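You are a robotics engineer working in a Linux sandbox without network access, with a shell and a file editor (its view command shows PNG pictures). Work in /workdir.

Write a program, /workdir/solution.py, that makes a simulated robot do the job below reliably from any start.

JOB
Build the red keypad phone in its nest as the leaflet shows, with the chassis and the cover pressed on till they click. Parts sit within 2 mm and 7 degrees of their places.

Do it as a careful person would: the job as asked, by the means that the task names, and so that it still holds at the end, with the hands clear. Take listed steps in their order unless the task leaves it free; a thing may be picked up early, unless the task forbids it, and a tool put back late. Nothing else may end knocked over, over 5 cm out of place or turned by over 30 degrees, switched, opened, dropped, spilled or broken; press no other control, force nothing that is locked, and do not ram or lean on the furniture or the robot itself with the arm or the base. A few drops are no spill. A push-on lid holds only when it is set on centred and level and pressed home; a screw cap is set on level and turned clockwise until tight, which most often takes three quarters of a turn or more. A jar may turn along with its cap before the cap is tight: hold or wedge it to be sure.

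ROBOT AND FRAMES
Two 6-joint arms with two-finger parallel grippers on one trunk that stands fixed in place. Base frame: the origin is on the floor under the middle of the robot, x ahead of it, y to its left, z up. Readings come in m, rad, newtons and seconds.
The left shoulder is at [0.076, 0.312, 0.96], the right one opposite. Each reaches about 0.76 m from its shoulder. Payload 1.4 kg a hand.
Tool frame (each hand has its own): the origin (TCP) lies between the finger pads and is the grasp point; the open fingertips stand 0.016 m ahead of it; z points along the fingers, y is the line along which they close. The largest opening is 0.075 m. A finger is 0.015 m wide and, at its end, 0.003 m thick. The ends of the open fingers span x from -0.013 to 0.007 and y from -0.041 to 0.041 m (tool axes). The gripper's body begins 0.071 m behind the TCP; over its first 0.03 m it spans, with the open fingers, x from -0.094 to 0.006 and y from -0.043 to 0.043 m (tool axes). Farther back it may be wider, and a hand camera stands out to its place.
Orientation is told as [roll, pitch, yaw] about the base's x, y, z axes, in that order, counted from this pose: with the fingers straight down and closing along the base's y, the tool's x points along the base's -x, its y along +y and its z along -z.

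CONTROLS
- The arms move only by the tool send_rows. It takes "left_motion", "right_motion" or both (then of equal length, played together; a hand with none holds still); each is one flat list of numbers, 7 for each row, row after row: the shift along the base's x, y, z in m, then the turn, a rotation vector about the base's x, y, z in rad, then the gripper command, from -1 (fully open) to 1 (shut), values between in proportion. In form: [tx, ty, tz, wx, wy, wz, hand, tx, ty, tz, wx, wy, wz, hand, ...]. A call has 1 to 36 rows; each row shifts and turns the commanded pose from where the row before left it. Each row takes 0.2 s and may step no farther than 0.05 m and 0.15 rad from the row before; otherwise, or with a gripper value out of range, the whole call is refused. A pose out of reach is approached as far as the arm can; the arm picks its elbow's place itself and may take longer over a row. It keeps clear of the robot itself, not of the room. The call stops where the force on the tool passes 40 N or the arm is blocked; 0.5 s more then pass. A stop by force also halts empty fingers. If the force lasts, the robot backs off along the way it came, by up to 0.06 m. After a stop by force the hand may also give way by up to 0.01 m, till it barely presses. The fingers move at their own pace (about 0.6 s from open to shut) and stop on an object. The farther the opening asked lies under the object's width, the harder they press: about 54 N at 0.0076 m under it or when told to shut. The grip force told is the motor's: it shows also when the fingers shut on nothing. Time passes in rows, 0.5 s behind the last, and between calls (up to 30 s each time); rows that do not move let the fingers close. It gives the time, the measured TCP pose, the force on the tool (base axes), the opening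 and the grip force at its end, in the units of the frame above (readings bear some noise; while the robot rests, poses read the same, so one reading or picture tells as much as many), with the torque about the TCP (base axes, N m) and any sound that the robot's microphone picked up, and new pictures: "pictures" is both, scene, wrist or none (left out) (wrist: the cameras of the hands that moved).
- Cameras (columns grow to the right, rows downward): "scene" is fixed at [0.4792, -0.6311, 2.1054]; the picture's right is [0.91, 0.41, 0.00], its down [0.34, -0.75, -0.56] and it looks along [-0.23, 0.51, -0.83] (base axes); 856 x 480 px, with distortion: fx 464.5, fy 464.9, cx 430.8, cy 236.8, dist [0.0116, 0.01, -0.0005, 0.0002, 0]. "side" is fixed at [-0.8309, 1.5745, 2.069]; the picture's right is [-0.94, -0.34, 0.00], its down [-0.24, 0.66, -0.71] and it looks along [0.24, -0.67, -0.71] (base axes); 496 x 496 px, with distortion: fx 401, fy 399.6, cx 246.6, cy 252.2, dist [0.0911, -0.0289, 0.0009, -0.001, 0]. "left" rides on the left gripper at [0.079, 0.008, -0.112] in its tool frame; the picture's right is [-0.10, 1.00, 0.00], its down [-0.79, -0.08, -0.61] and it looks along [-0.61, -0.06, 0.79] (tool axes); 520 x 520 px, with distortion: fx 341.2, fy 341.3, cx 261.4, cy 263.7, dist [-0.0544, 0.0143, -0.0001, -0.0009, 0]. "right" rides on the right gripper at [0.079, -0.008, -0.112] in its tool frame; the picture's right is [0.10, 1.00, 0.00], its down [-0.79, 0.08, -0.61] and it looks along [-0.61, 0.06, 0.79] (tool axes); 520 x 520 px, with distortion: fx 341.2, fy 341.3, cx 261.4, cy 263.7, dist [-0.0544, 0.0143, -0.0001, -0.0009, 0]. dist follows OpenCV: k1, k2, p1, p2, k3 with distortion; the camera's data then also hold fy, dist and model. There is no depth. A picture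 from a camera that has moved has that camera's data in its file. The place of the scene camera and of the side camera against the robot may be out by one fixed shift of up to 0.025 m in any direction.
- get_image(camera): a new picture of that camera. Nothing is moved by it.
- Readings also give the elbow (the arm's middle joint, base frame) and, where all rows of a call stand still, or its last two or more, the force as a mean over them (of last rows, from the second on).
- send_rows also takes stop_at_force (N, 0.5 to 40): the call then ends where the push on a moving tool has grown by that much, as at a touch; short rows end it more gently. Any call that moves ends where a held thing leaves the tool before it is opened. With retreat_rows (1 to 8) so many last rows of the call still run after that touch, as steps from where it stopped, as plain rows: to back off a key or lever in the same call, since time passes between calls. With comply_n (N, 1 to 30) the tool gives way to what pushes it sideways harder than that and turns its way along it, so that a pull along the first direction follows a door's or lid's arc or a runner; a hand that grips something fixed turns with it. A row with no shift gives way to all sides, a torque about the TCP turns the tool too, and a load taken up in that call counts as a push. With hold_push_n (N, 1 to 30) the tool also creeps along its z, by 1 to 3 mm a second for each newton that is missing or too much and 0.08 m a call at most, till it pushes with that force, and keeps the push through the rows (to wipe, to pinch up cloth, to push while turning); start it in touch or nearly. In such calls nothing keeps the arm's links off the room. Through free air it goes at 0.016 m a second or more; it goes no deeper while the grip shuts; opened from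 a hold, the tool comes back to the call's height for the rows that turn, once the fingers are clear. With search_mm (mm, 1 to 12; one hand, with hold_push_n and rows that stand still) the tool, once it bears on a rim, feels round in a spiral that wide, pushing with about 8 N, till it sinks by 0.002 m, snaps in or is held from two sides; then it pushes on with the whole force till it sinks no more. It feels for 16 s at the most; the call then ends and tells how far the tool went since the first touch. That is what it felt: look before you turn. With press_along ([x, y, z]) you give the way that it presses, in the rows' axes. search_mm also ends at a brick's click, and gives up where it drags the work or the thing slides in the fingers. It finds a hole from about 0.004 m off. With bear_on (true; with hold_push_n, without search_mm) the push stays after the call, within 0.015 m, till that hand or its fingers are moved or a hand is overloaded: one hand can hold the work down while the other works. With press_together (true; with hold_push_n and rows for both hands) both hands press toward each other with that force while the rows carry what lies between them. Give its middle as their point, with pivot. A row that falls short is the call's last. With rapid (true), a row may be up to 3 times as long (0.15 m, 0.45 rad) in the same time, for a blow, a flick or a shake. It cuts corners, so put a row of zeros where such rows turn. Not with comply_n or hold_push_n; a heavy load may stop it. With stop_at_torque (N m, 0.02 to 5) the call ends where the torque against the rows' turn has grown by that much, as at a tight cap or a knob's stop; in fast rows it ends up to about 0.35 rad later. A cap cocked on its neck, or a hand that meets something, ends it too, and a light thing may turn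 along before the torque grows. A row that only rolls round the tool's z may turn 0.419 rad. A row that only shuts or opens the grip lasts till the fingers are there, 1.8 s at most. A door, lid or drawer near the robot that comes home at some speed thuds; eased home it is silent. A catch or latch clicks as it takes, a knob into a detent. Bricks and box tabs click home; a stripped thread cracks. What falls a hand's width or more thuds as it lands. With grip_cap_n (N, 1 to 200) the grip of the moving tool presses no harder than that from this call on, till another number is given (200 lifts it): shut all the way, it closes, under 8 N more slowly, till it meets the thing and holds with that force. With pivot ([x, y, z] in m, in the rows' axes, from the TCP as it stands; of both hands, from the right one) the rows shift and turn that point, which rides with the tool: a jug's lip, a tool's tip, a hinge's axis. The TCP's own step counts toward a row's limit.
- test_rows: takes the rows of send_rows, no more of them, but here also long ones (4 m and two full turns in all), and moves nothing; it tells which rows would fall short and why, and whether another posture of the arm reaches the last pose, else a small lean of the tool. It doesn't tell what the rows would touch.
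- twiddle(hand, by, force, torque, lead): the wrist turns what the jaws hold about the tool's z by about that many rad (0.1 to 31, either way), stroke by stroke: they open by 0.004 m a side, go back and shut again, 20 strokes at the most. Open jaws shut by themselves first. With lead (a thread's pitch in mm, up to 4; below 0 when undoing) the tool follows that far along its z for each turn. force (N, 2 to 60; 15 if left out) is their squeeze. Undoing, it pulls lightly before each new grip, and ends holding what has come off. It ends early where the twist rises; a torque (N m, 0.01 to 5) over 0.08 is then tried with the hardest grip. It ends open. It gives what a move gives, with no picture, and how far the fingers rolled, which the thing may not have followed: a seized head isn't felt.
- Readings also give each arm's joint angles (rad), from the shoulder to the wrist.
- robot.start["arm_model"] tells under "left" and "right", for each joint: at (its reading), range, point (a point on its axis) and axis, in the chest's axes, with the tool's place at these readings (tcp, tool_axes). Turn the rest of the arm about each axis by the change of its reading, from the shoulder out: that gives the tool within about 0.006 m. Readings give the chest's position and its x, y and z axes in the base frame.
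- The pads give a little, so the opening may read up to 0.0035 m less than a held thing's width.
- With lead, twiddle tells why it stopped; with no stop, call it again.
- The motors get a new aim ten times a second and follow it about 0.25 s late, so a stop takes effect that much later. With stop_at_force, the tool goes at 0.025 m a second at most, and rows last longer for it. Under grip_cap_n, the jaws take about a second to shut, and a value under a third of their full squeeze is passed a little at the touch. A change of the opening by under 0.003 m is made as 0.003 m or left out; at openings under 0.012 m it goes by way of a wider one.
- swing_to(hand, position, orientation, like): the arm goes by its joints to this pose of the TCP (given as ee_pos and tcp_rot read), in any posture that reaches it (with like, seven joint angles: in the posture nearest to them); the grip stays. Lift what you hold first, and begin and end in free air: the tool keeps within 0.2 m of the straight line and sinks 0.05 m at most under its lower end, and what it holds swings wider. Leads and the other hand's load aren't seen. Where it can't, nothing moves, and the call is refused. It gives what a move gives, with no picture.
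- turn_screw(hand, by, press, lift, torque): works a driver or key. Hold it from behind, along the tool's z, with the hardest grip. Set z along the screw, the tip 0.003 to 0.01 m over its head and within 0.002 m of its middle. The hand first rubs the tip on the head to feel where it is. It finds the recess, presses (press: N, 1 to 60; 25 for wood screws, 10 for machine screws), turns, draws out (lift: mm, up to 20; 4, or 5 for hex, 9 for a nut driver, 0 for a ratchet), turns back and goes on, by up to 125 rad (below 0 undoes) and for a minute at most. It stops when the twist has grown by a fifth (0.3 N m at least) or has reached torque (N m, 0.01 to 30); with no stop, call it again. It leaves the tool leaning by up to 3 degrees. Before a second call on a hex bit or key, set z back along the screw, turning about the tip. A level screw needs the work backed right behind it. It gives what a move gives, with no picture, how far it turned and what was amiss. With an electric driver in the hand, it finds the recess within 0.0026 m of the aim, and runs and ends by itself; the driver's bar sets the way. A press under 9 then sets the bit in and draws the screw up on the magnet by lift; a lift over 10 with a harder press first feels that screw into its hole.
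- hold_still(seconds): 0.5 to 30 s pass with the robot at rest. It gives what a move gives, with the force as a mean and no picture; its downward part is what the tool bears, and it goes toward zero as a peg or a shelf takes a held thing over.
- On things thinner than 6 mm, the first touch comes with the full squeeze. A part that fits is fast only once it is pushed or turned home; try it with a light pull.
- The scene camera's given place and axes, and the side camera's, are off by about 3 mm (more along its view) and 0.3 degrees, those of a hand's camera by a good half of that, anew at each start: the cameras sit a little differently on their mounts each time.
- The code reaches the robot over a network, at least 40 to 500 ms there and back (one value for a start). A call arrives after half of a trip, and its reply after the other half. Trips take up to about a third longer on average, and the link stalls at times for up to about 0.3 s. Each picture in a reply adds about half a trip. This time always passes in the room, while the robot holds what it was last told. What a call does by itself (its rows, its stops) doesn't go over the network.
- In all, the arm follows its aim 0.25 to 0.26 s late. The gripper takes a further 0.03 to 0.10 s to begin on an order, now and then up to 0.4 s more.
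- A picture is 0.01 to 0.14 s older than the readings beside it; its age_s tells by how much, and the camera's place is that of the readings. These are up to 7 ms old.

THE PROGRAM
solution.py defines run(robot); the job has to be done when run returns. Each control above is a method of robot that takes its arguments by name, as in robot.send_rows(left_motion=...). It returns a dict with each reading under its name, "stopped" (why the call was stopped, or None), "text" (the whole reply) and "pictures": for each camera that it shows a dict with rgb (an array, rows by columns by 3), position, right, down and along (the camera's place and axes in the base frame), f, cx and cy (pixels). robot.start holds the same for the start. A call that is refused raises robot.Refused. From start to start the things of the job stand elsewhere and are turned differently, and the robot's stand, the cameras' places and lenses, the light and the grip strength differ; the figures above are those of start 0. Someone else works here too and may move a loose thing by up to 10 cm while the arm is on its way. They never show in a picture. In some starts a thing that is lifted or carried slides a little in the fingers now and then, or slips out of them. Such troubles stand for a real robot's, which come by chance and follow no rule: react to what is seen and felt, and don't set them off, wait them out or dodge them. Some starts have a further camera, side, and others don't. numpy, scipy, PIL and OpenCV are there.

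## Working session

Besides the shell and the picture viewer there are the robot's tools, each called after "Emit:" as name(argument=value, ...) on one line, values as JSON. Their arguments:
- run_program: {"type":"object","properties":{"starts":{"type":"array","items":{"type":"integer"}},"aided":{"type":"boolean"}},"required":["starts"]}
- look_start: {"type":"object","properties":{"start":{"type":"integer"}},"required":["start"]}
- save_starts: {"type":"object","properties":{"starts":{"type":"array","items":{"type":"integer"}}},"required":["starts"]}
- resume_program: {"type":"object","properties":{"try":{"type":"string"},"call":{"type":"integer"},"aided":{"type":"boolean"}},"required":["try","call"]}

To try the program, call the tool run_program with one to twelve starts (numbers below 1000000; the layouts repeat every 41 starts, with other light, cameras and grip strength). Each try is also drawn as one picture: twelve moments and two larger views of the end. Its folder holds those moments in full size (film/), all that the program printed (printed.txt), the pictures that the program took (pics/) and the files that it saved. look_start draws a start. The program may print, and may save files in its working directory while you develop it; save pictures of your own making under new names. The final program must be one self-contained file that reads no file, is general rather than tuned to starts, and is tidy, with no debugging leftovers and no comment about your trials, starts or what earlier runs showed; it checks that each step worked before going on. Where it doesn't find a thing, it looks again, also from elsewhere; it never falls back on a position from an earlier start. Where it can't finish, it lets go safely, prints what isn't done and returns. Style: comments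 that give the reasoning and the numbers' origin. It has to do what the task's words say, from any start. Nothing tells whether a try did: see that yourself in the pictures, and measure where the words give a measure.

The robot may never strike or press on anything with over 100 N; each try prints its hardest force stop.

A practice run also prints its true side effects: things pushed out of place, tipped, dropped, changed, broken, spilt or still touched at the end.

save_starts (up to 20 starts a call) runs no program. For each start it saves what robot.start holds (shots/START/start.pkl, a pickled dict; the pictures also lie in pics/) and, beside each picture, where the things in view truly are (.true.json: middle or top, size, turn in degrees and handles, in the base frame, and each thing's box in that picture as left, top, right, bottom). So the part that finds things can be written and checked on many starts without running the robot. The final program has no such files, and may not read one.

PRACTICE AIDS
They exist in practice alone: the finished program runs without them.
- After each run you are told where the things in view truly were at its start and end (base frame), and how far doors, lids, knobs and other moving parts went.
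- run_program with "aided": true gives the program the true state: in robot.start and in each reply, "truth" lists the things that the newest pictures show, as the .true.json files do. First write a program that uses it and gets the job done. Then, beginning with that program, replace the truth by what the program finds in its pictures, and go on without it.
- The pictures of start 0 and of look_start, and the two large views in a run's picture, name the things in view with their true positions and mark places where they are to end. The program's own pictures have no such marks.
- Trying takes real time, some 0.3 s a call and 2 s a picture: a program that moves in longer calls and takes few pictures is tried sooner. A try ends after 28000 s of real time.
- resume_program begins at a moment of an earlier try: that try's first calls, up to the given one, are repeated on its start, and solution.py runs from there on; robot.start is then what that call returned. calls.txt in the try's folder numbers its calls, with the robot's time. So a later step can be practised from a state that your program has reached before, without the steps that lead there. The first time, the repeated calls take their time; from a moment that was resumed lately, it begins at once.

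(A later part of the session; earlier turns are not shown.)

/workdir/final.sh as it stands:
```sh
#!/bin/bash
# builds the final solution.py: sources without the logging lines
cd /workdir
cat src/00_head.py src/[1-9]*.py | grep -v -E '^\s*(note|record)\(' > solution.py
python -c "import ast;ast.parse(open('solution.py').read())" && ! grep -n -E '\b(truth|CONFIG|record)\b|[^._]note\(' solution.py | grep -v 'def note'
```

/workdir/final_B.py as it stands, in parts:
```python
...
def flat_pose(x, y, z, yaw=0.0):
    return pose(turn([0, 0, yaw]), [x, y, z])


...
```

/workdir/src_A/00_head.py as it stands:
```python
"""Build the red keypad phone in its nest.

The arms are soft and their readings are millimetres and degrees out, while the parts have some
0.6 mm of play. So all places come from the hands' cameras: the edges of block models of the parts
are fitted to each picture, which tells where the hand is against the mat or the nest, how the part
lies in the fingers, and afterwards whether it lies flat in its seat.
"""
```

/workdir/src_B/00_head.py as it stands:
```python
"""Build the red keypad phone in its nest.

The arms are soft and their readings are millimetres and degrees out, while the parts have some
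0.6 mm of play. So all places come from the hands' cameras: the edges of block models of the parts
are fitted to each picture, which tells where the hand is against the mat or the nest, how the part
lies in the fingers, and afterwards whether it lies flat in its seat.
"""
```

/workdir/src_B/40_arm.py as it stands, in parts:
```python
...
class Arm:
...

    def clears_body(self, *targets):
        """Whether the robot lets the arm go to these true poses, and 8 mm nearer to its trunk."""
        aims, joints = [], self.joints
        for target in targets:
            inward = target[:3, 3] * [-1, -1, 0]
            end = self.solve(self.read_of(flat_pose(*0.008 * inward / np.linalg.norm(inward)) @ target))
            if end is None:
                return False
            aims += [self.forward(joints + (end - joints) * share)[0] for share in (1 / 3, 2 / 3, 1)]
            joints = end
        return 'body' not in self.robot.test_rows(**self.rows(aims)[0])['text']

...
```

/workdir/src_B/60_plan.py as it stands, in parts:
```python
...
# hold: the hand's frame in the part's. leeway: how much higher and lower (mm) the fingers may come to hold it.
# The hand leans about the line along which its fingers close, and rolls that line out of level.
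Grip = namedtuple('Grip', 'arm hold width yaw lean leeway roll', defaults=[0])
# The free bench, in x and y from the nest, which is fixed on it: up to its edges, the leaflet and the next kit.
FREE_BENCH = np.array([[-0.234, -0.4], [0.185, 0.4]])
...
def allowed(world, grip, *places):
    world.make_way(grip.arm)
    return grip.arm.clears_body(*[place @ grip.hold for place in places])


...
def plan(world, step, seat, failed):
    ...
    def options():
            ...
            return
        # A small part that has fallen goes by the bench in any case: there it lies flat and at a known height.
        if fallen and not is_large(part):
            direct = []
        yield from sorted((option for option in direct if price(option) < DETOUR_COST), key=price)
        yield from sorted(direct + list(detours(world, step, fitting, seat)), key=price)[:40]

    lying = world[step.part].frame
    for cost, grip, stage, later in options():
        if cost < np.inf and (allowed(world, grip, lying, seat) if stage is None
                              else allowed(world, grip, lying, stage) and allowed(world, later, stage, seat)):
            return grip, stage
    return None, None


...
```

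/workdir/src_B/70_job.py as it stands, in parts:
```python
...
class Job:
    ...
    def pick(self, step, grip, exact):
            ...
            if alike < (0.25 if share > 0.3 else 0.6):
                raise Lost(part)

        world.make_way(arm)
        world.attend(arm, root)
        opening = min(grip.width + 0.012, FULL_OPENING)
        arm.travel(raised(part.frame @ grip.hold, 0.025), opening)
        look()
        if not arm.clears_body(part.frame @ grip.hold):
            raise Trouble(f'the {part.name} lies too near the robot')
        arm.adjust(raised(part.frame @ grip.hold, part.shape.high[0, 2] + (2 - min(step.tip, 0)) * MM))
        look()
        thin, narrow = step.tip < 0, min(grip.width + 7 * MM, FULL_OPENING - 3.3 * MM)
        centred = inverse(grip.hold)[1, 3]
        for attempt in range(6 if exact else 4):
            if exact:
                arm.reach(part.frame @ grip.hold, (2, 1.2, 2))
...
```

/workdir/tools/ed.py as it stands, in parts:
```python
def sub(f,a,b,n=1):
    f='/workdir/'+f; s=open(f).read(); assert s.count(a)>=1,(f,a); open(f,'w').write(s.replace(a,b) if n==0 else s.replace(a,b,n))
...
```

```bash
cd /workdir && cat > /tmp/e.py <<'EOF'
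from ed import *
sub('src/40_arm.py', '''    def clears_body(self, *targets):
        """Whether the robot lets the arm go to these true poses, and 8 mm nearer to its trunk."""''',
'''    def clears_body(self, *targets, spare=SPARE):
        """Whether the robot lets the arm go to these true poses, and nearer to its trunk by the spare way."""''')
sub('src/40_arm.py', 'flat_pose(*0.008 * inward', 'flat_pose(*spare * inward')
sub('src/60_plan.py', '''# The hand leans about the line along which its fingers close, and rolls that line out of level.
Grip = namedtuple('Grip', 'arm hold width yaw lean leeway roll', defaults=[0])''',
'''# The hand leans about the line along which its fingers close, and rolls that line out of level.
# spare: how much nearer to the trunk the hand has to be free to go.
Grip = namedtuple('Grip', 'arm hold width yaw lean leeway roll spare', defaults=[0, SPARE])''')
sub('src/60_plan.py', 'return grip.arm.clears_body(*[place @ grip.hold for place in places])',
'return grip.arm.clears_body(*[place @ grip.hold for place in places], spare=grip.spare)')
sub('src/60_plan.py', '''    for cost, grip, stage, later in options():
        if cost < np.inf and (allowed(world, grip, lying, seat) if stage is None
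                              else allowed(world, grip, lying, stage) and allowed(world, later, stage, seat)):
            return grip, stage
''', '''    # The shell stands on risers, where it is hard to swing round; so for it the hand rather does with less to spare.
    for spare in (SPARE, SPARE / 2, 0) if step.part == 'face shell' else (SPARE,):
        for cost, grip, stage, later in options():
            grip = grip._replace(spare=spare)
            if cost < np.inf and (allowed(world, grip, lying, seat) if stage is None
                                  else allowed(world, grip, lying, stage) and allowed(world, later, stage, seat)):
                return grip, stage
''')
sub('src/70_job.py', 'if not arm.clears_body(part.frame @ grip.hold):', 'if not arm.clears_body(part.frame @ grip.hold, spare=grip.spare):')
EOF
PYTHONPATH=tools:$PYTHONPATH python /tmp/e.py; grep -n -E '^[A-Z_, ]+ = ' src/40_arm.py; grep -n -A32 '    def send' src/40_arm.py; cat build.sh; ls src dev 2>/dev/null
```

```text
5:DOWN = np.diag([-1.0, 1.0, -1.0])       # the tool's axes at roll = pitch = yaw = 0
6:JOINTS = [0, 1, 3, 4, 5, 6]             # the third of the seven readings is no joint
7:FULL_OPENING = 0.075
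8:FINGER_END = 16.3                       # mm ahead of the TCP, where the fingertips touch
9:TRAVEL_Z = BENCH_Z + 0.065              # the TCP's height between places: the tips pass 20 mm over the phone
11:SLACK = np.array([6.0, 9.0, 5.5, 5.0, 4.5, 4.0]) * 1e-3
12:STEADY_BEND = 0.7                       # with its elbow straighter than this (rad) the hand wanders by some mm
13:MOST_LAG = 0.008                        # a command this far beyond an obstacle presses with about 4 N
143:    def send(self, aims, opening=None, **options):
144-        """Command these frames, one a row, and return the last reply."""
145-        if opening is not None:
146-            self.grip = float(np.clip(1 - 2 * opening / FULL_OPENING, -1, 1))
147-        for first in range(0, len(aims), 36):
148-            rows, end = self.rows(aims[first:first + 36])
149-            reply = self.robot.send_rows(**{**rows, 'pictures': 'wrist' if first + 36 >= len(aims) else 'none', **options})
150-            self.note(reply)
151-            self.sounds |= {sound for sound in ('snap', 'click', 'pop') if sound in reply['text'].partition('heard:')[2]}
152-            halted = bool(reply['stopped']) or 'out of reach' in reply['text']
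153-            self.aim, self.strain, self.adrift = (self.read, np.zeros(6), True) if halted else (end, self.strain, self.adrift)
154-            # The pads give by up to 3.5 mm; fingers that come closer, or as close as told, are empty.
155-            empty = max(self.load_width - 4 * MM, (1 - self.grip) / 2 * FULL_OPENING + 0.5 * MM)
156-            if self.load and ('left the tool' in reply['text'] or self.opening < empty):
157-                part, self.load = self.load, None
158-                part.put(part.frame, SURE)
159-                raise Lost(part)
160-            if halted:
161-                # The arm was still moving then, so the picture and the readings don't agree.
162-                self.reply = {**reply, 'pictures': {}}
163-                break
164-        return reply
165-
166-    def clears_body(self, *targets, spare=SPARE):
167-        """Whether the robot lets the arm go to these true poses, and nearer to its trunk by the spare way."""
168-        aims, joints = [], self.joints
169-        for target in targets:
170-            inward = target[:3, 3] * [-1, -1, 0]
171-            end = self.solve(self.read_of(flat_pose(*spare * inward / np.linalg.norm(inward)) @ target))
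172-            if end is None:
173-                return False
174-            aims += [self.forward(joints + (end - joints) * share)[0] for share in (1 / 3, 2 / 3, 1)]
175-            joints = end
#!/bin/bash
# usage: build.sh "<python dict args>" [runner]
cd /workdir
{ cat src/[1-8]*.py; echo; echo "CONFIG = dict($1)"; cat dev/hooks.py; cat dev/${2:-run1}.py; } > solution.py
python -c "import ast;ast.parse(open('solution.py').read())"
dev:
exp1.py
exp10.py
exp11.py
exp12.py
exp13.py
exp14.py
exp15.py
exp16.py
exp17.py
exp18.py
exp19.py
exp2.py
exp20.py
exp21.py
exp22.py
exp23.py
exp3.py
exp4.py
exp5.py
exp6.py
exp7.py
exp8.py
exp9.py
hooks.py
photo.py
photo2.py
run1.py
stir.py

src:
00_head.py
10_geom.py
20_shapes.py
25_models.py
30_vision.py
35_find.py
40_arm.py
50_world.py
60_plan.py
70_job.py
90_run.py
```

```bash
cd /workdir && sed -i 's|^MOST_LAG = 0.008 .*$|&\nSPARE = 0.008                           # m kept free toward the trunk, as a command has to run that far ahead of the hand|' src/40_arm.py && sed -n 12,15p src/40_arm.py && cat dev/hooks.py | head -50 && cat dev/run1.py && cat > dev/exp24.py <<'EOF'


def run(robot):
    robot = Capped(robot) if 'Capped' in globals() else robot
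EOF
cat dev/exp23.py
```

```text
STEADY_BEND = 0.7                       # with its elbow straighter than this (rad) the hand wanders by some mm
MOST_LAG = 0.008                        # a command this far beyond an obstacle presses with about 4 N
SPARE = 0.008                           # m kept free toward the trunk, as a command has to run that far ahead of the hand


# ---- dev hooks
import pickle, os, time, json, traceback
np.set_printoptions(precision=1, suppress=True, linewidth=220, floatmode='fixed')
DEV = dict(calls=0, looks=0, clock=0.0)
def note(*a):
    if a[0] in ('spot',) and not CONFIG.get('spots'): return
    with open('log.txt', 'a') as fh:
        print(f"[{DEV['calls']}|{DEV['looks']}|{DEV['clock']:.0f}]", *[f'{x:.2f}' if isinstance(x, (float, np.floating)) else (f'({x[0]:.2g} {x[1]})' if isinstance(x, tuple) and len(x) == 2 else x) for x in a], file=fh)
def truth(part):
    t = DEV.get('truth', {}).get(part.name)
    return '' if not t else f"T[{t['centre'][0]*1000:.0f} {t['centre'][1]*1000:.0f} {t['foot_top_z'][0]*1000-740:.0f} y{t['yaw']:.0f} t{t.get('tilt', 0)}]"
class Spy:
    def __init__(s, robot): s.r = robot; s.start = robot.start; s.Refused = robot.Refused
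    def __getattr__(s, name):
        f = getattr(s.r, name)
        def call(**kw):
            s.n = vars(s).get('n', 0) + 1
            if s.n > CONFIG.get('most', 1200) or DEV['clock'] > CONFIG.get('clock', 9999): raise RuntimeError('call budget')
            o = f(**kw); DEV['calls'] += 1; DEV['clock'] = o.get('clock') or DEV['clock']
            if o.get('truth') and o.get('pictures'): DEV['truth'] = {t['name']: t for t in o['truth']}
            extra = [l for l in o['text'].split('\n') if not l.startswith(('left_', 'right_', 'clock', 'chest', 'pictures', 'truth', 'taken')) and l.strip() != 'taken' and 'joints allow' not in l and 'stops so far' not in l and 'every row is in' not in l and 'would fall short' not in l and 'head pan' not in l]
            if extra: note('   reply:', ' / '.join(extra)[:300])
            with open('replies.pkl', 'ab') as fh: pickle.dump((DEV['calls'], name, kw, {k: v for k, v in o.items() if k != 'pictures'}), fh)
            return o
        return call
def state_of(world):
    name = lambda t: t.name if t else None
    things = list(world.things.values()) + [t for a in world.arms.values() for t in (a.hand, a.camera)]
    return dict(things={t.name: {**{k: v for k, v in vars(t).items() if k not in ('shape', 'host')}, 'host': name(t.host)} for t in things},
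                known=[t.name for t in world.known], world={k: v for k, v in vars(world).items() if k not in ('arms', 'things', 'known')},
                arms={s: {k: (name(v) if k == 'load' else v) for k, v in vars(a).items() if k not in ('robot', 'hand', 'camera')} for s, a in world.arms.items()})
def load_state(world, st):
    things = {t.name: t for t in list(world.things.values()) + [t for a in world.arms.values() for t in (a.hand, a.camera)]}
    for n, d in st['things'].items(): vars(things[n]).update({**d, 'host': things.get(d['host'])})
    world.known = [things[n] for n in st['known']]; vars(world).update(st['world'])
    for s, d in st['arms'].items(): vars(world.arms[s]).update({**d, 'load': things.get(d.get('load'))})
def record(world, arm, root, view, edges):
    DEV['looks'] += 1
    os.makedirs('looks', exist_ok=True)
    st = state_of(world)
    for a in st['arms'].values(): a['reply'] = {k: v for k, v in a['reply'].items() if k != 'pictures'}
    e = None if edges is None else dict(u=view.pixels(edges.in_camera()), r=edges.misses(), w=edges.weight, t=edges.trust, owner=[edges.things[i].name for i in edges.owner])
    pic = dict(rgb=cv2.imencode('.png', view.rgb)[1], f=view.focal[0], fy=view.focal[1], cx=view.centre[0], cy=view.centre[1], dist=view.dist)
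    pickle.dump(dict(state=st, side=arm.side, root=root.name, pic=pic, opening=view.opening, read=view.read, edges=e, truth=DEV.get('truth'), calls=DEV['calls']), open(f"looks/{DEV['looks']:03d}.pkl", 'wb'))
    if edges is None or edges.agreement()[0] < 0.5: note('   weak look', root.name, edges and edges.agreement())
def checkpoint(world, index):
    pickle.dump(dict(state=state_of(world), dev=DEV, index=index), open(f'check{index}.pkl', 'wb'))
    note('=== step', index, STEPS[index].part if index < len(STEPS) else 'end')
def begin(robot):
def run(robot):
    job, index = begin(robot)
    try:
        if index is None:
            job.world.survey(); index = 0
        for i in range(index, CONFIG.get('until', len(STEPS))):
            checkpoint(job.world, i)
            if i == 6 and CONFIG.get('redo') and int(robot.start['left_ee_pos'][0] * 1e4) % CONFIG['redo'] == 0:
                note('FORCED REDO'); job.check_under(STEPS[6]); job.dismount(BOARD); job.assemble(BOARD)
            job.assemble(STEPS[i])
        checkpoint(job.world, i + 1)
        job.withdraw()
        print('done', DEV['calls'], DEV['looks'])
    except Exception: print(''.join(traceback.format_exc().splitlines(True)[-5:]))
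def run(robot):
    job, index = begin(robot)
    W = job.world
    try:
        W.survey()
        checkpoint(W, 0)
        print([(n[:4], (W[n].frame[:2, 3] / MM).round(), round(yaw_of(W[n].frame) / DEG)) for n in ('nest', 'chassis', 'battery cover')])
        near = [step for step in (STEPS[6], STEPS[14]) if not 0.215 < W[step.part].frame[0, 3] < 0.62]
        if not near:
            for i in range(3):
                checkpoint(W, i); job.assemble(STEPS[i])
            print('done 3')
        for step in near:
            W['face shell'].put(flat_pose(0, 0, 0.0076), SURE, W['nest'])
            part = W[step.part]
            seat = W['nest'].frame @ flat_pose(0, 0, 0.0126 if step.part == 'chassis' else 0.021)
            for k in range(5):
                grip, stage = plan(W, step, seat, [])
                note('plan', step.part, part.frame[:2, 3] / MM, yaw_of(part.frame) / DEG, grip and name_of(grip), None if stage is None else stage[:2, 3] / MM)
                if grip is not None: break
                job.swing(part)
            print(step.part, 'swings', k, grip and name_of(grip))
            if grip:
                job.arm, job.grip = grip.arm, grip
                job.pick(step, grip, exact=stage is None)
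                job.unload(grip.arm)
                note('unloaded', truth(part))
    except Exception: print(''.join(traceback.format_exc().splitlines(True)[-5:]))
```

```bash
cd /workdir && rm dev/exp24.py && ./final.sh; cp solution.py final_C.py && python tools/names.py final_C.py && ./build.sh "most=500, clock=260, until=1"
```

```text
unused globals ['GOLD', 'run']
unused methods []
long lines 0 >120: 38
```

Emit:
run_program(starts=[527,568,609,650,691,500], aided=true)

```text
start 527: the program ran to its end; ended at 263 s after 407 calls; force stops 0; side effects: none; picture: runs/062_start527/film.png
truly, at the start (base frame, m): face shell middle [0.233, 0.17, 0.755], turned -76.0 degrees; earpiece middle [0.445, 0.268, 0.752], turned -76.0 degrees; display middle [0.381, 0.252, 0.752], turned -76.0 degrees; keypad middle [0.402, 0.17, 0.752], turned -76.0 degrees; microphone middle [0.466, 0.187, 0.752], turned -76.0 degrees; main board middle [0.316, 0.192, 0.751], turned -76.0 degrees; camera middle [0.46, -0.138, 0.753], turned -99.0 degrees; torch lamp middle [0.453, -0.181, 0.753], turned -99.0 degrees; loudspeaker middle [0.373, -0.249, 0.753], turned -99.0 degrees; vibration motor middle [0.446, -0.225, 0.753], turned -99.0 degrees; small battery middle [0.391, -0.137, 0.753], turned -99.0 degrees; aerial middle [0.381, -0.198, 0.753], turned -99.0 degrees; test card middle [0.439, -0.268, 0.75], turned -99.0 degrees; chassis middle [0.242, -0.062, 0.748], turned 62.0 degrees; battery cover middle [0.326, -0.298, 0.746], turned -5.0 degrees; blue parts mat middle [0.331, -0.184, 0.745], turned -99.0 degrees
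truly, at the end (base frame, m): face shell middle [0.231, 0.17, 0.755], turned -74.0 degrees; earpiece middle [0.445, 0.268, 0.752], turned -76.0 degrees; display middle [0.381, 0.252, 0.752], turned -76.0 degrees; keypad middle [0.402, 0.17, 0.752], turned -76.0 degrees; main board middle [0.316, 0.192, 0.751], turned -76.0 degrees; camera middle [0.46, -0.138, 0.753], turned -99.0 degrees; torch lamp middle [0.453, -0.181, 0.753], turned -99.0 degrees; loudspeaker middle [0.373, -0.249, 0.753], turned -99.0 degrees; small battery middle [0.391, -0.137, 0.753], turned -99.0 degrees; aerial middle [0.381, -0.198, 0.753], turned -99.0 degrees; test card middle [0.439, -0.268, 0.75], turned -99.0 degrees; chassis middle [0.242, -0.062, 0.748], turned 62.0 degrees; battery cover middle [0.326, -0.298, 0.746], turned -5.0 degrees; blue parts mat middle [0.338, 0.197, 0.745], turned -76.0 degrees; thumb nut middle [0.269, 0.444, 0.747], turned -90.0 degrees; stop sleeve middle [0.339, 0.454, 0.752], turned -90.0 degrees
Trying the face shell again, as the face shell lies too near the robot.
Trying the face shell again, as the face shell lies too near the robot.
Trying the face shell again, as the face shell lies too near the robot.
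                         ~~~~~~~~~~~~~~~~~~~~^^^^^^^^^^^^^^^^^^^^^^
  File "solution.py", line 2117, in call
    if s.n > CONFIG.get('most', 1200) or DEV['clock'] > CONFIG.get('clock', 9999): raise RuntimeError('call budget')
                                                                                   ^^^^^^^^^^^^^^^^^^^^^^^^^^^^^^^^^
RuntimeError: call budget

start 568: the program ran to its end; ended at 188 s after 500 calls; force stops 0; side effects: none; picture: runs/062_start568/film.png
truly, at the start (base frame, m): face shell middle [0.233, 0.17, 0.755], turned -76.0 degrees; earpiece middle [0.445, 0.268, 0.752], turned -76.0 degrees; display middle [0.381, 0.252, 0.752], turned -76.0 degrees; keypad middle [0.402, 0.17, 0.752], turned -76.0 degrees; microphone middle [0.466, 0.187, 0.752], turned -76.0 degrees; main board middle [0.316, 0.192, 0.751], turned -76.0 degrees; camera middle [0.46, -0.138, 0.753], turned -99.0 degrees; torch lamp middle [0.453, -0.181, 0.753], turned -99.0 degrees; loudspeaker middle [0.373, -0.249, 0.753], turned -99.0 degrees; vibration motor middle [0.446, -0.225, 0.753], turned -99.0 degrees; small battery middle [0.391, -0.137, 0.753], turned -99.0 degrees; aerial middle [0.381, -0.198, 0.753], turned -99.0 degrees; test card middle [0.439, -0.268, 0.75], turned -99.0 degrees; chassis middle [0.242, -0.062, 0.748], turned 62.0 degrees; battery cover middle [0.326, -0.298, 0.746], turned -5.0 degrees; blue parts mat middle [0.331, -0.184, 0.745], turned -99.0 degrees
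truly, at the end (base frame, m): face shell middle [0.225, 0.164, 0.755], turned -72.0 degrees; earpiece middle [0.445, 0.268, 0.752], turned -76.0 degrees; display middle [0.381, 0.252, 0.752], turned -76.0 degrees; keypad middle [0.402, 0.17, 0.752], turned -76.0 degrees; microphone middle [0.466, 0.187, 0.752], turned -76.0 degrees; main board middle [0.316, 0.192, 0.751], turned -76.0 degrees; camera middle [0.46, -0.138, 0.753], turned -99.0 degrees; torch lamp middle [0.453, -0.181, 0.753], turned -99.0 degrees; loudspeaker middle [0.373, -0.249, 0.753], turned -99.0 degrees; vibration motor middle [0.446, -0.225, 0.753], turned -99.0 degrees; small battery middle [0.391, -0.137, 0.753], turned -99.0 degrees; aerial middle [0.381, -0.198, 0.753], turned -99.0 degrees; test card middle [0.439, -0.268, 0.75], turned -99.0 degrees; chassis middle [0.242, -0.062, 0.748], turned 62.0 degrees; battery cover middle [0.326, -0.298, 0.746], turned -5.0 degrees; thumb nut middle [0.269, 0.444, 0.747], turned -90.0 degrees
Trying the face shell again, as the face shell lies too near the robot.
Trying the face shell again, as the face shell lies too near the robot.
                         ~~~~~~~~~~~~~~~~~~~~^^^^^^^^^^^^^^^^^^^^^^
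  File "solution.py", line 2117, in call
    if s.n > CONFIG.get('most', 1200) or DEV['clock'] > CONFIG.get('clock', 9999): raise RuntimeError('call budget')
                                                                                   ^^^^^^^^^^^^^^^^^^^^^^^^^^^^^^^^^
RuntimeError: call budget

start 609: the program ran to its end; ended at 261 s after 314 calls; force stops 0; side effects: none; picture: runs/062_start609/film.png
truly, at the start (base frame, m): face shell middle [0.233, 0.17, 0.755], turned -76.0 degrees; earpiece middle [0.445, 0.268, 0.752], turned -76.0 degrees; display middle [0.381, 0.252, 0.752], turned -76.0 degrees; keypad middle [0.402, 0.17, 0.752], turned -76.0 degrees; microphone middle [0.466, 0.187, 0.752], turned -76.0 degrees; main board middle [0.316, 0.192, 0.751], turned -76.0 degrees; camera middle [0.46, -0.138, 0.753], turned -99.0 degrees; torch lamp middle [0.453, -0.181, 0.753], turned -99.0 degrees; loudspeaker middle [0.373, -0.249, 0.753], turned -99.0 degrees; vibration motor middle [0.446, -0.225, 0.753], turned -99.0 degrees; small battery middle [0.391, -0.137, 0.753], turned -99.0 degrees; aerial middle [0.381, -0.198, 0.753], turned -99.0 degrees; test card middle [0.439, -0.268, 0.75], turned -99.0 degrees; chassis middle [0.242, -0.062, 0.748], turned 62.0 degrees; battery cover middle [0.326, -0.298, 0.746], turned -5.0 degrees; blue parts mat middle [0.338, 0.197, 0.745], turned -76.0 degrees
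truly, at the end (base frame, m): face shell middle [0.227, 0.169, 0.755], turned -73.0 degrees; earpiece middle [0.445, 0.268, 0.752], turned -76.0 degrees; display middle [0.381, 0.252, 0.752], turned -76.0 degrees; keypad middle [0.402, 0.17, 0.752], turned -76.0 degrees; microphone middle [0.466, 0.187, 0.752], turned -76.0 degrees; main board middle [0.316, 0.192, 0.751], turned -76.0 degrees; camera middle [0.46, -0.138, 0.753], turned -99.0 degrees; torch lamp middle [0.453, -0.181, 0.753], turned -99.0 degrees; loudspeaker middle [0.373, -0.249, 0.753], turned -99.0 degrees; vibration motor middle [0.446, -0.225, 0.753], turned -99.0 degrees; small battery middle [0.391, -0.137, 0.753], turned -99.0 degrees; aerial middle [0.381, -0.198, 0.753], turned -99.0 degrees; test card middle [0.439, -0.268, 0.75], turned -99.0 degrees; chassis middle [0.242, -0.062, 0.748], turned 62.0 degrees; battery cover middle [0.326, -0.298, 0.746], turned -5.0 degrees; blue parts mat middle [0.337, 0.197, 0.745], turned -76.0 degrees
Trying the face shell again, as the face shell lies too near the robot.
Trying the face shell again, as the face shell lies too near the robot.
                         ~~~~~~~~~~~~~~~~~~~~^^^^^^^^^^^^^^^^^^^^^^
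  File "solution.py", line 2117, in call
    if s.n > CONFIG.get('most', 1200) or DEV['clock'] > CONFIG.get('clock', 9999): raise RuntimeError('call budget')
                                                                                   ^^^^^^^^^^^^^^^^^^^^^^^^^^^^^^^^^
RuntimeError: call budget

start 650: the program ran to its end; ended at 284 s after 500 calls; force stops 0; side effects: none; picture: runs/062_start650/film.png
truly, at the start (base frame, m): face shell middle [0.233, 0.17, 0.755], turned -76.0 degrees; earpiece middle [0.445, 0.268, 0.752], turned -76.0 degrees; display middle [0.381, 0.252, 0.752], turned -76.0 degrees; keypad middle [0.402, 0.17, 0.752], turned -76.0 degrees; microphone middle [0.466, 0.187, 0.752], turned -76.0 degrees; main board middle [0.316, 0.192, 0.751], turned -76.0 degrees; camera middle [0.46, -0.138, 0.753], turned -99.0 degrees; torch lamp middle [0.453, -0.181, 0.753], turned -99.0 degrees; loudspeaker middle [0.373, -0.249, 0.753], turned -99.0 degrees; vibration motor middle [0.446, -0.225, 0.753], turned -99.0 degrees; small battery middle [0.391, -0.137, 0.753], turned -99.0 degrees; aerial middle [0.381, -0.198, 0.753], turned -99.0 degrees; test card middle [0.439, -0.268, 0.75], turned -99.0 degrees; chassis middle [0.242, -0.062, 0.748], turned 62.0 degrees; battery cover middle [0.326, -0.298, 0.746], turned -5.0 degrees; blue parts mat middle [0.331, -0.184, 0.745], turned -99.0 degrees
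truly, at the end (base frame, m): face shell middle [0.227, 0.168, 0.755], turned -73.0 degrees; earpiece middle [0.445, 0.268, 0.752], turned -76.0 degrees; display middle [0.381, 0.252, 0.752], turned -76.0 degrees; keypad middle [0.402, 0.17, 0.752], turned -76.0 degrees; microphone middle [0.466, 0.187, 0.752], turned -76.0 degrees; main board middle [0.316, 0.192, 0.751], turned -76.0 degrees; camera middle [0.46, -0.138, 0.753], turned -99.0 degrees; torch lamp middle [0.453, -0.181, 0.753], turned -99.0 degrees; loudspeaker middle [0.373, -0.249, 0.753], turned -99.0 degrees; vibration motor middle [0.446, -0.225, 0.753], turned -99.0 degrees; small battery middle [0.391, -0.137, 0.753], turned -99.0 degrees; aerial middle [0.381, -0.198, 0.753], turned -99.0 degrees; test card middle [0.439, -0.268, 0.75], turned -99.0 degrees; chassis middle [0.242, -0.062, 0.748], turned 62.0 degrees; battery cover middle [0.326, -0.298, 0.746], turned -5.0 degrees; thumb nut middle [0.269, 0.444, 0.747], turned -90.0 degrees
Trying the face shell again, as the face shell lies too near the robot.
Trying the face shell again, as the face shell lies too near the robot.
                         ~~~~~~~~~~~~~~~~~~~~^^^^^^^^^^^^^^^^^^^^^^
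  File "solution.py", line 2117, in call
    if s.n > CONFIG.get('most', 1200) or DEV['clock'] > CONFIG.get('clock', 9999): raise RuntimeError('call budget')
                                                                                   ^^^^^^^^^^^^^^^^^^^^^^^^^^^^^^^^^
RuntimeError: call budget

start 691: the program ran to its end; ended at 230 s after 500 calls; force stops 0; side effects: none; picture: runs/062_start691/film.png
truly, at the start (base frame, m): face shell middle [0.233, 0.17, 0.755], turned -76.0 degrees; earpiece middle [0.445, 0.268, 0.752], turned -76.0 degrees; display middle [0.381, 0.252, 0.752], turned -76.0 degrees; keypad middle [0.402, 0.17, 0.752], turned -76.0 degrees; microphone middle [0.466, 0.187, 0.752], turned -76.0 degrees; main board middle [0.316, 0.192, 0.751], turned -76.0 degrees; camera middle [0.46, -0.138, 0.753], turned -99.0 degrees; torch lamp middle [0.453, -0.181, 0.753], turned -99.0 degrees; loudspeaker middle [0.373, -0.249, 0.753], turned -99.0 degrees; vibration motor middle [0.446, -0.225, 0.753], turned -99.0 degrees; small battery middle [0.391, -0.137, 0.753], turned -99.0 degrees; aerial middle [0.381, -0.198, 0.753], turned -99.0 degrees; test card middle [0.439, -0.268, 0.75], turned -99.0 degrees; chassis middle [0.242, -0.062, 0.748], turned 62.0 degrees; battery cover middle [0.326, -0.298, 0.746], turned -5.0 degrees; blue parts mat middle [0.331, -0.184, 0.745], turned -99.0 degrees
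truly, at the end (base frame, m): face shell middle [0.232, 0.169, 0.755], turned -74.0 degrees; display middle [0.381, 0.252, 0.752], turned -76.0 degrees; keypad middle [0.402, 0.17, 0.752], turned -76.0 degrees; main board middle [0.316, 0.192, 0.751], turned -76.0 degrees; camera middle [0.46, -0.138, 0.753], turned -99.0 degrees; torch lamp middle [0.453, -0.181, 0.753], turned -99.0 degrees; loudspeaker middle [0.373, -0.249, 0.753], turned -99.0 degrees; small battery middle [0.391, -0.137, 0.753], turned -99.0 degrees; aerial middle [0.381, -0.198, 0.753], turned -99.0 degrees; chassis middle [0.242, -0.062, 0.748], turned 62.0 degrees; battery cover middle [0.326, -0.298, 0.746], turned -5.0 degrees; thumb nut middle [0.269, 0.444, 0.747], turned -90.0 degrees; stop sleeve middle [0.339, 0.454, 0.752], turned -90.0 degrees; thumb nut middle [0.269, 0.502, 0.747], turned -90.0 degrees; stop sleeve middle [0.339, 0.506, 0.752], turned -90.0 degrees; thumb nut middle [0.269, 0.56, 0.747], turned -90.0 degrees
Trying the face shell again, as the face shell lies too near the robot.
Trying the face shell again, as the face shell lies too near the robot.
Trying the face shell again, as the face shell lies too near the robot.
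                         ~~~~~~~~~~~~~~~~~~~~^^^^^^^^^^^^^^^^^^^^^^
  File "solution.py", line 2117, in call
    if s.n > CONFIG.get('most', 1200) or DEV['clock'] > CONFIG.get('clock', 9999): raise RuntimeError('call budget')
                                                                                   ^^^^^^^^^^^^^^^^^^^^^^^^^^^^^^^^^
RuntimeError: call budget

start 500: the program ran to its end; ended at 163 s after 63 calls; force stops 0; side effects: none; picture: runs/062_start500/film.png
truly, at the start (base frame, m): face shell middle [0.28, 0.078, 0.755], turned -77.0 degrees; display middle [0.431, 0.156, 0.752], turned -77.0 degrees; keypad middle [0.45, 0.074, 0.752], turned -77.0 degrees; microphone middle [0.514, 0.089, 0.752], turned -77.0 degrees; main board middle [0.364, 0.097, 0.751], turned -77.0 degrees; camera middle [0.478, -0.275, 0.753], turned -93.0 degrees; torch lamp middle [0.475, -0.319, 0.753], turned -93.0 degrees; loudspeaker middle [0.403, -0.395, 0.753], turned -93.0 degrees; small battery middle [0.41, -0.281, 0.753], turned -93.0 degrees; aerial middle [0.406, -0.343, 0.753], turned -93.0 degrees; test card middle [0.47, -0.407, 0.75], turned -93.0 degrees; chassis middle [0.234, -0.143, 0.746], turned -34.0 degrees; battery cover middle [0.236, -0.385, 0.747], turned 104.0 degrees; blue parts mat middle [0.354, -0.334, 0.745], turned -93.0 degrees; blue parts mat middle [0.385, 0.102, 0.745], turned -77.0 degrees; thumb nut middle [0.269, 0.344, 0.747], turned -90.0 degrees
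truly, at the end (base frame, m): face shell middle [0.384, -0.09, 0.753], turned -90.0 degrees; earpiece middle [0.495, 0.171, 0.752], turned -77.0 degrees; display middle [0.431, 0.156, 0.752], turned -77.0 degrees; keypad middle [0.45, 0.074, 0.752], turned -77.0 degrees; microphone middle [0.514, 0.089, 0.752], turned -77.0 degrees; main board middle [0.364, 0.097, 0.751], turned -77.0 degrees; camera middle [0.478, -0.275, 0.753], turned -93.0 degrees; torch lamp middle [0.475, -0.319, 0.753], turned -93.0 degrees; loudspeaker middle [0.403, -0.395, 0.753], turned -93.0 degrees; vibration motor middle [0.473, -0.363, 0.753], turned -93.0 degrees; small battery middle [0.41, -0.281, 0.753], turned -93.0 degrees; aerial middle [0.406, -0.343, 0.753], turned -93.0 degrees; test card middle [0.47, -0.407, 0.75], turned -93.0 degrees; chassis middle [0.234, -0.143, 0.746], turned -34.0 degrees; battery cover middle [0.236, -0.385, 0.747], turned 104.0 degrees; thumb nut middle [0.269, 0.402, 0.747], turned -90.0 degrees
done 63 24
```

```bash
cd /workdir && cp final_B.py solution.py && rm -rf src && cp -r src_B src && rm -f final_C.py && cmp solution.py runs/061_start500/solution.py && echo "same as batch 061" && python -c "import ast;ast.parse(open('solution.py').read());print('parses')" && grep -c -E 'CONFIG|truth|open\(' solution.py
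```

```text
same as batch 061
parses
0
```

View /workdir/runs/061_start530/film.png

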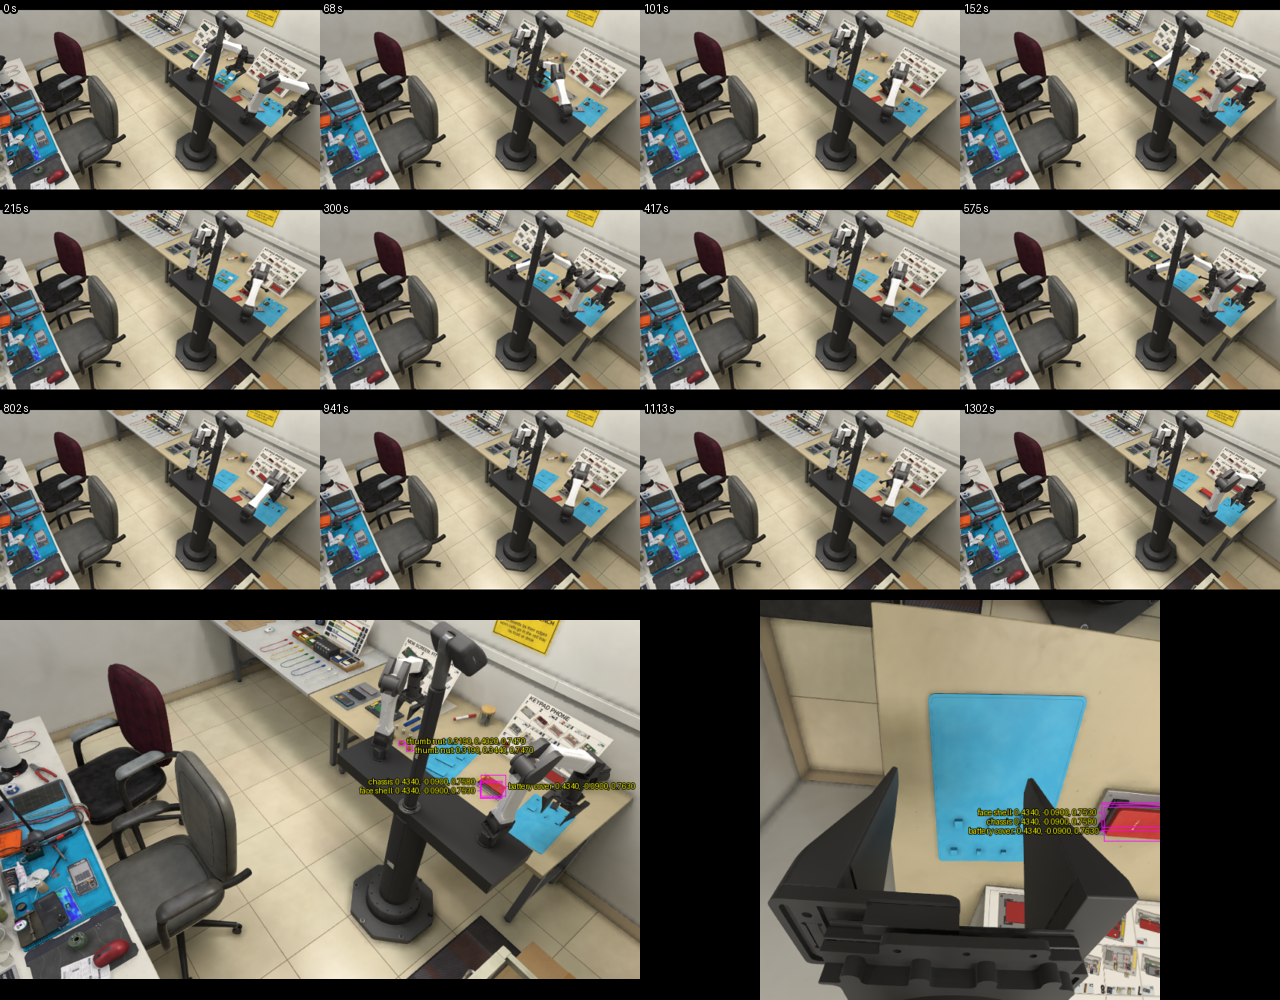

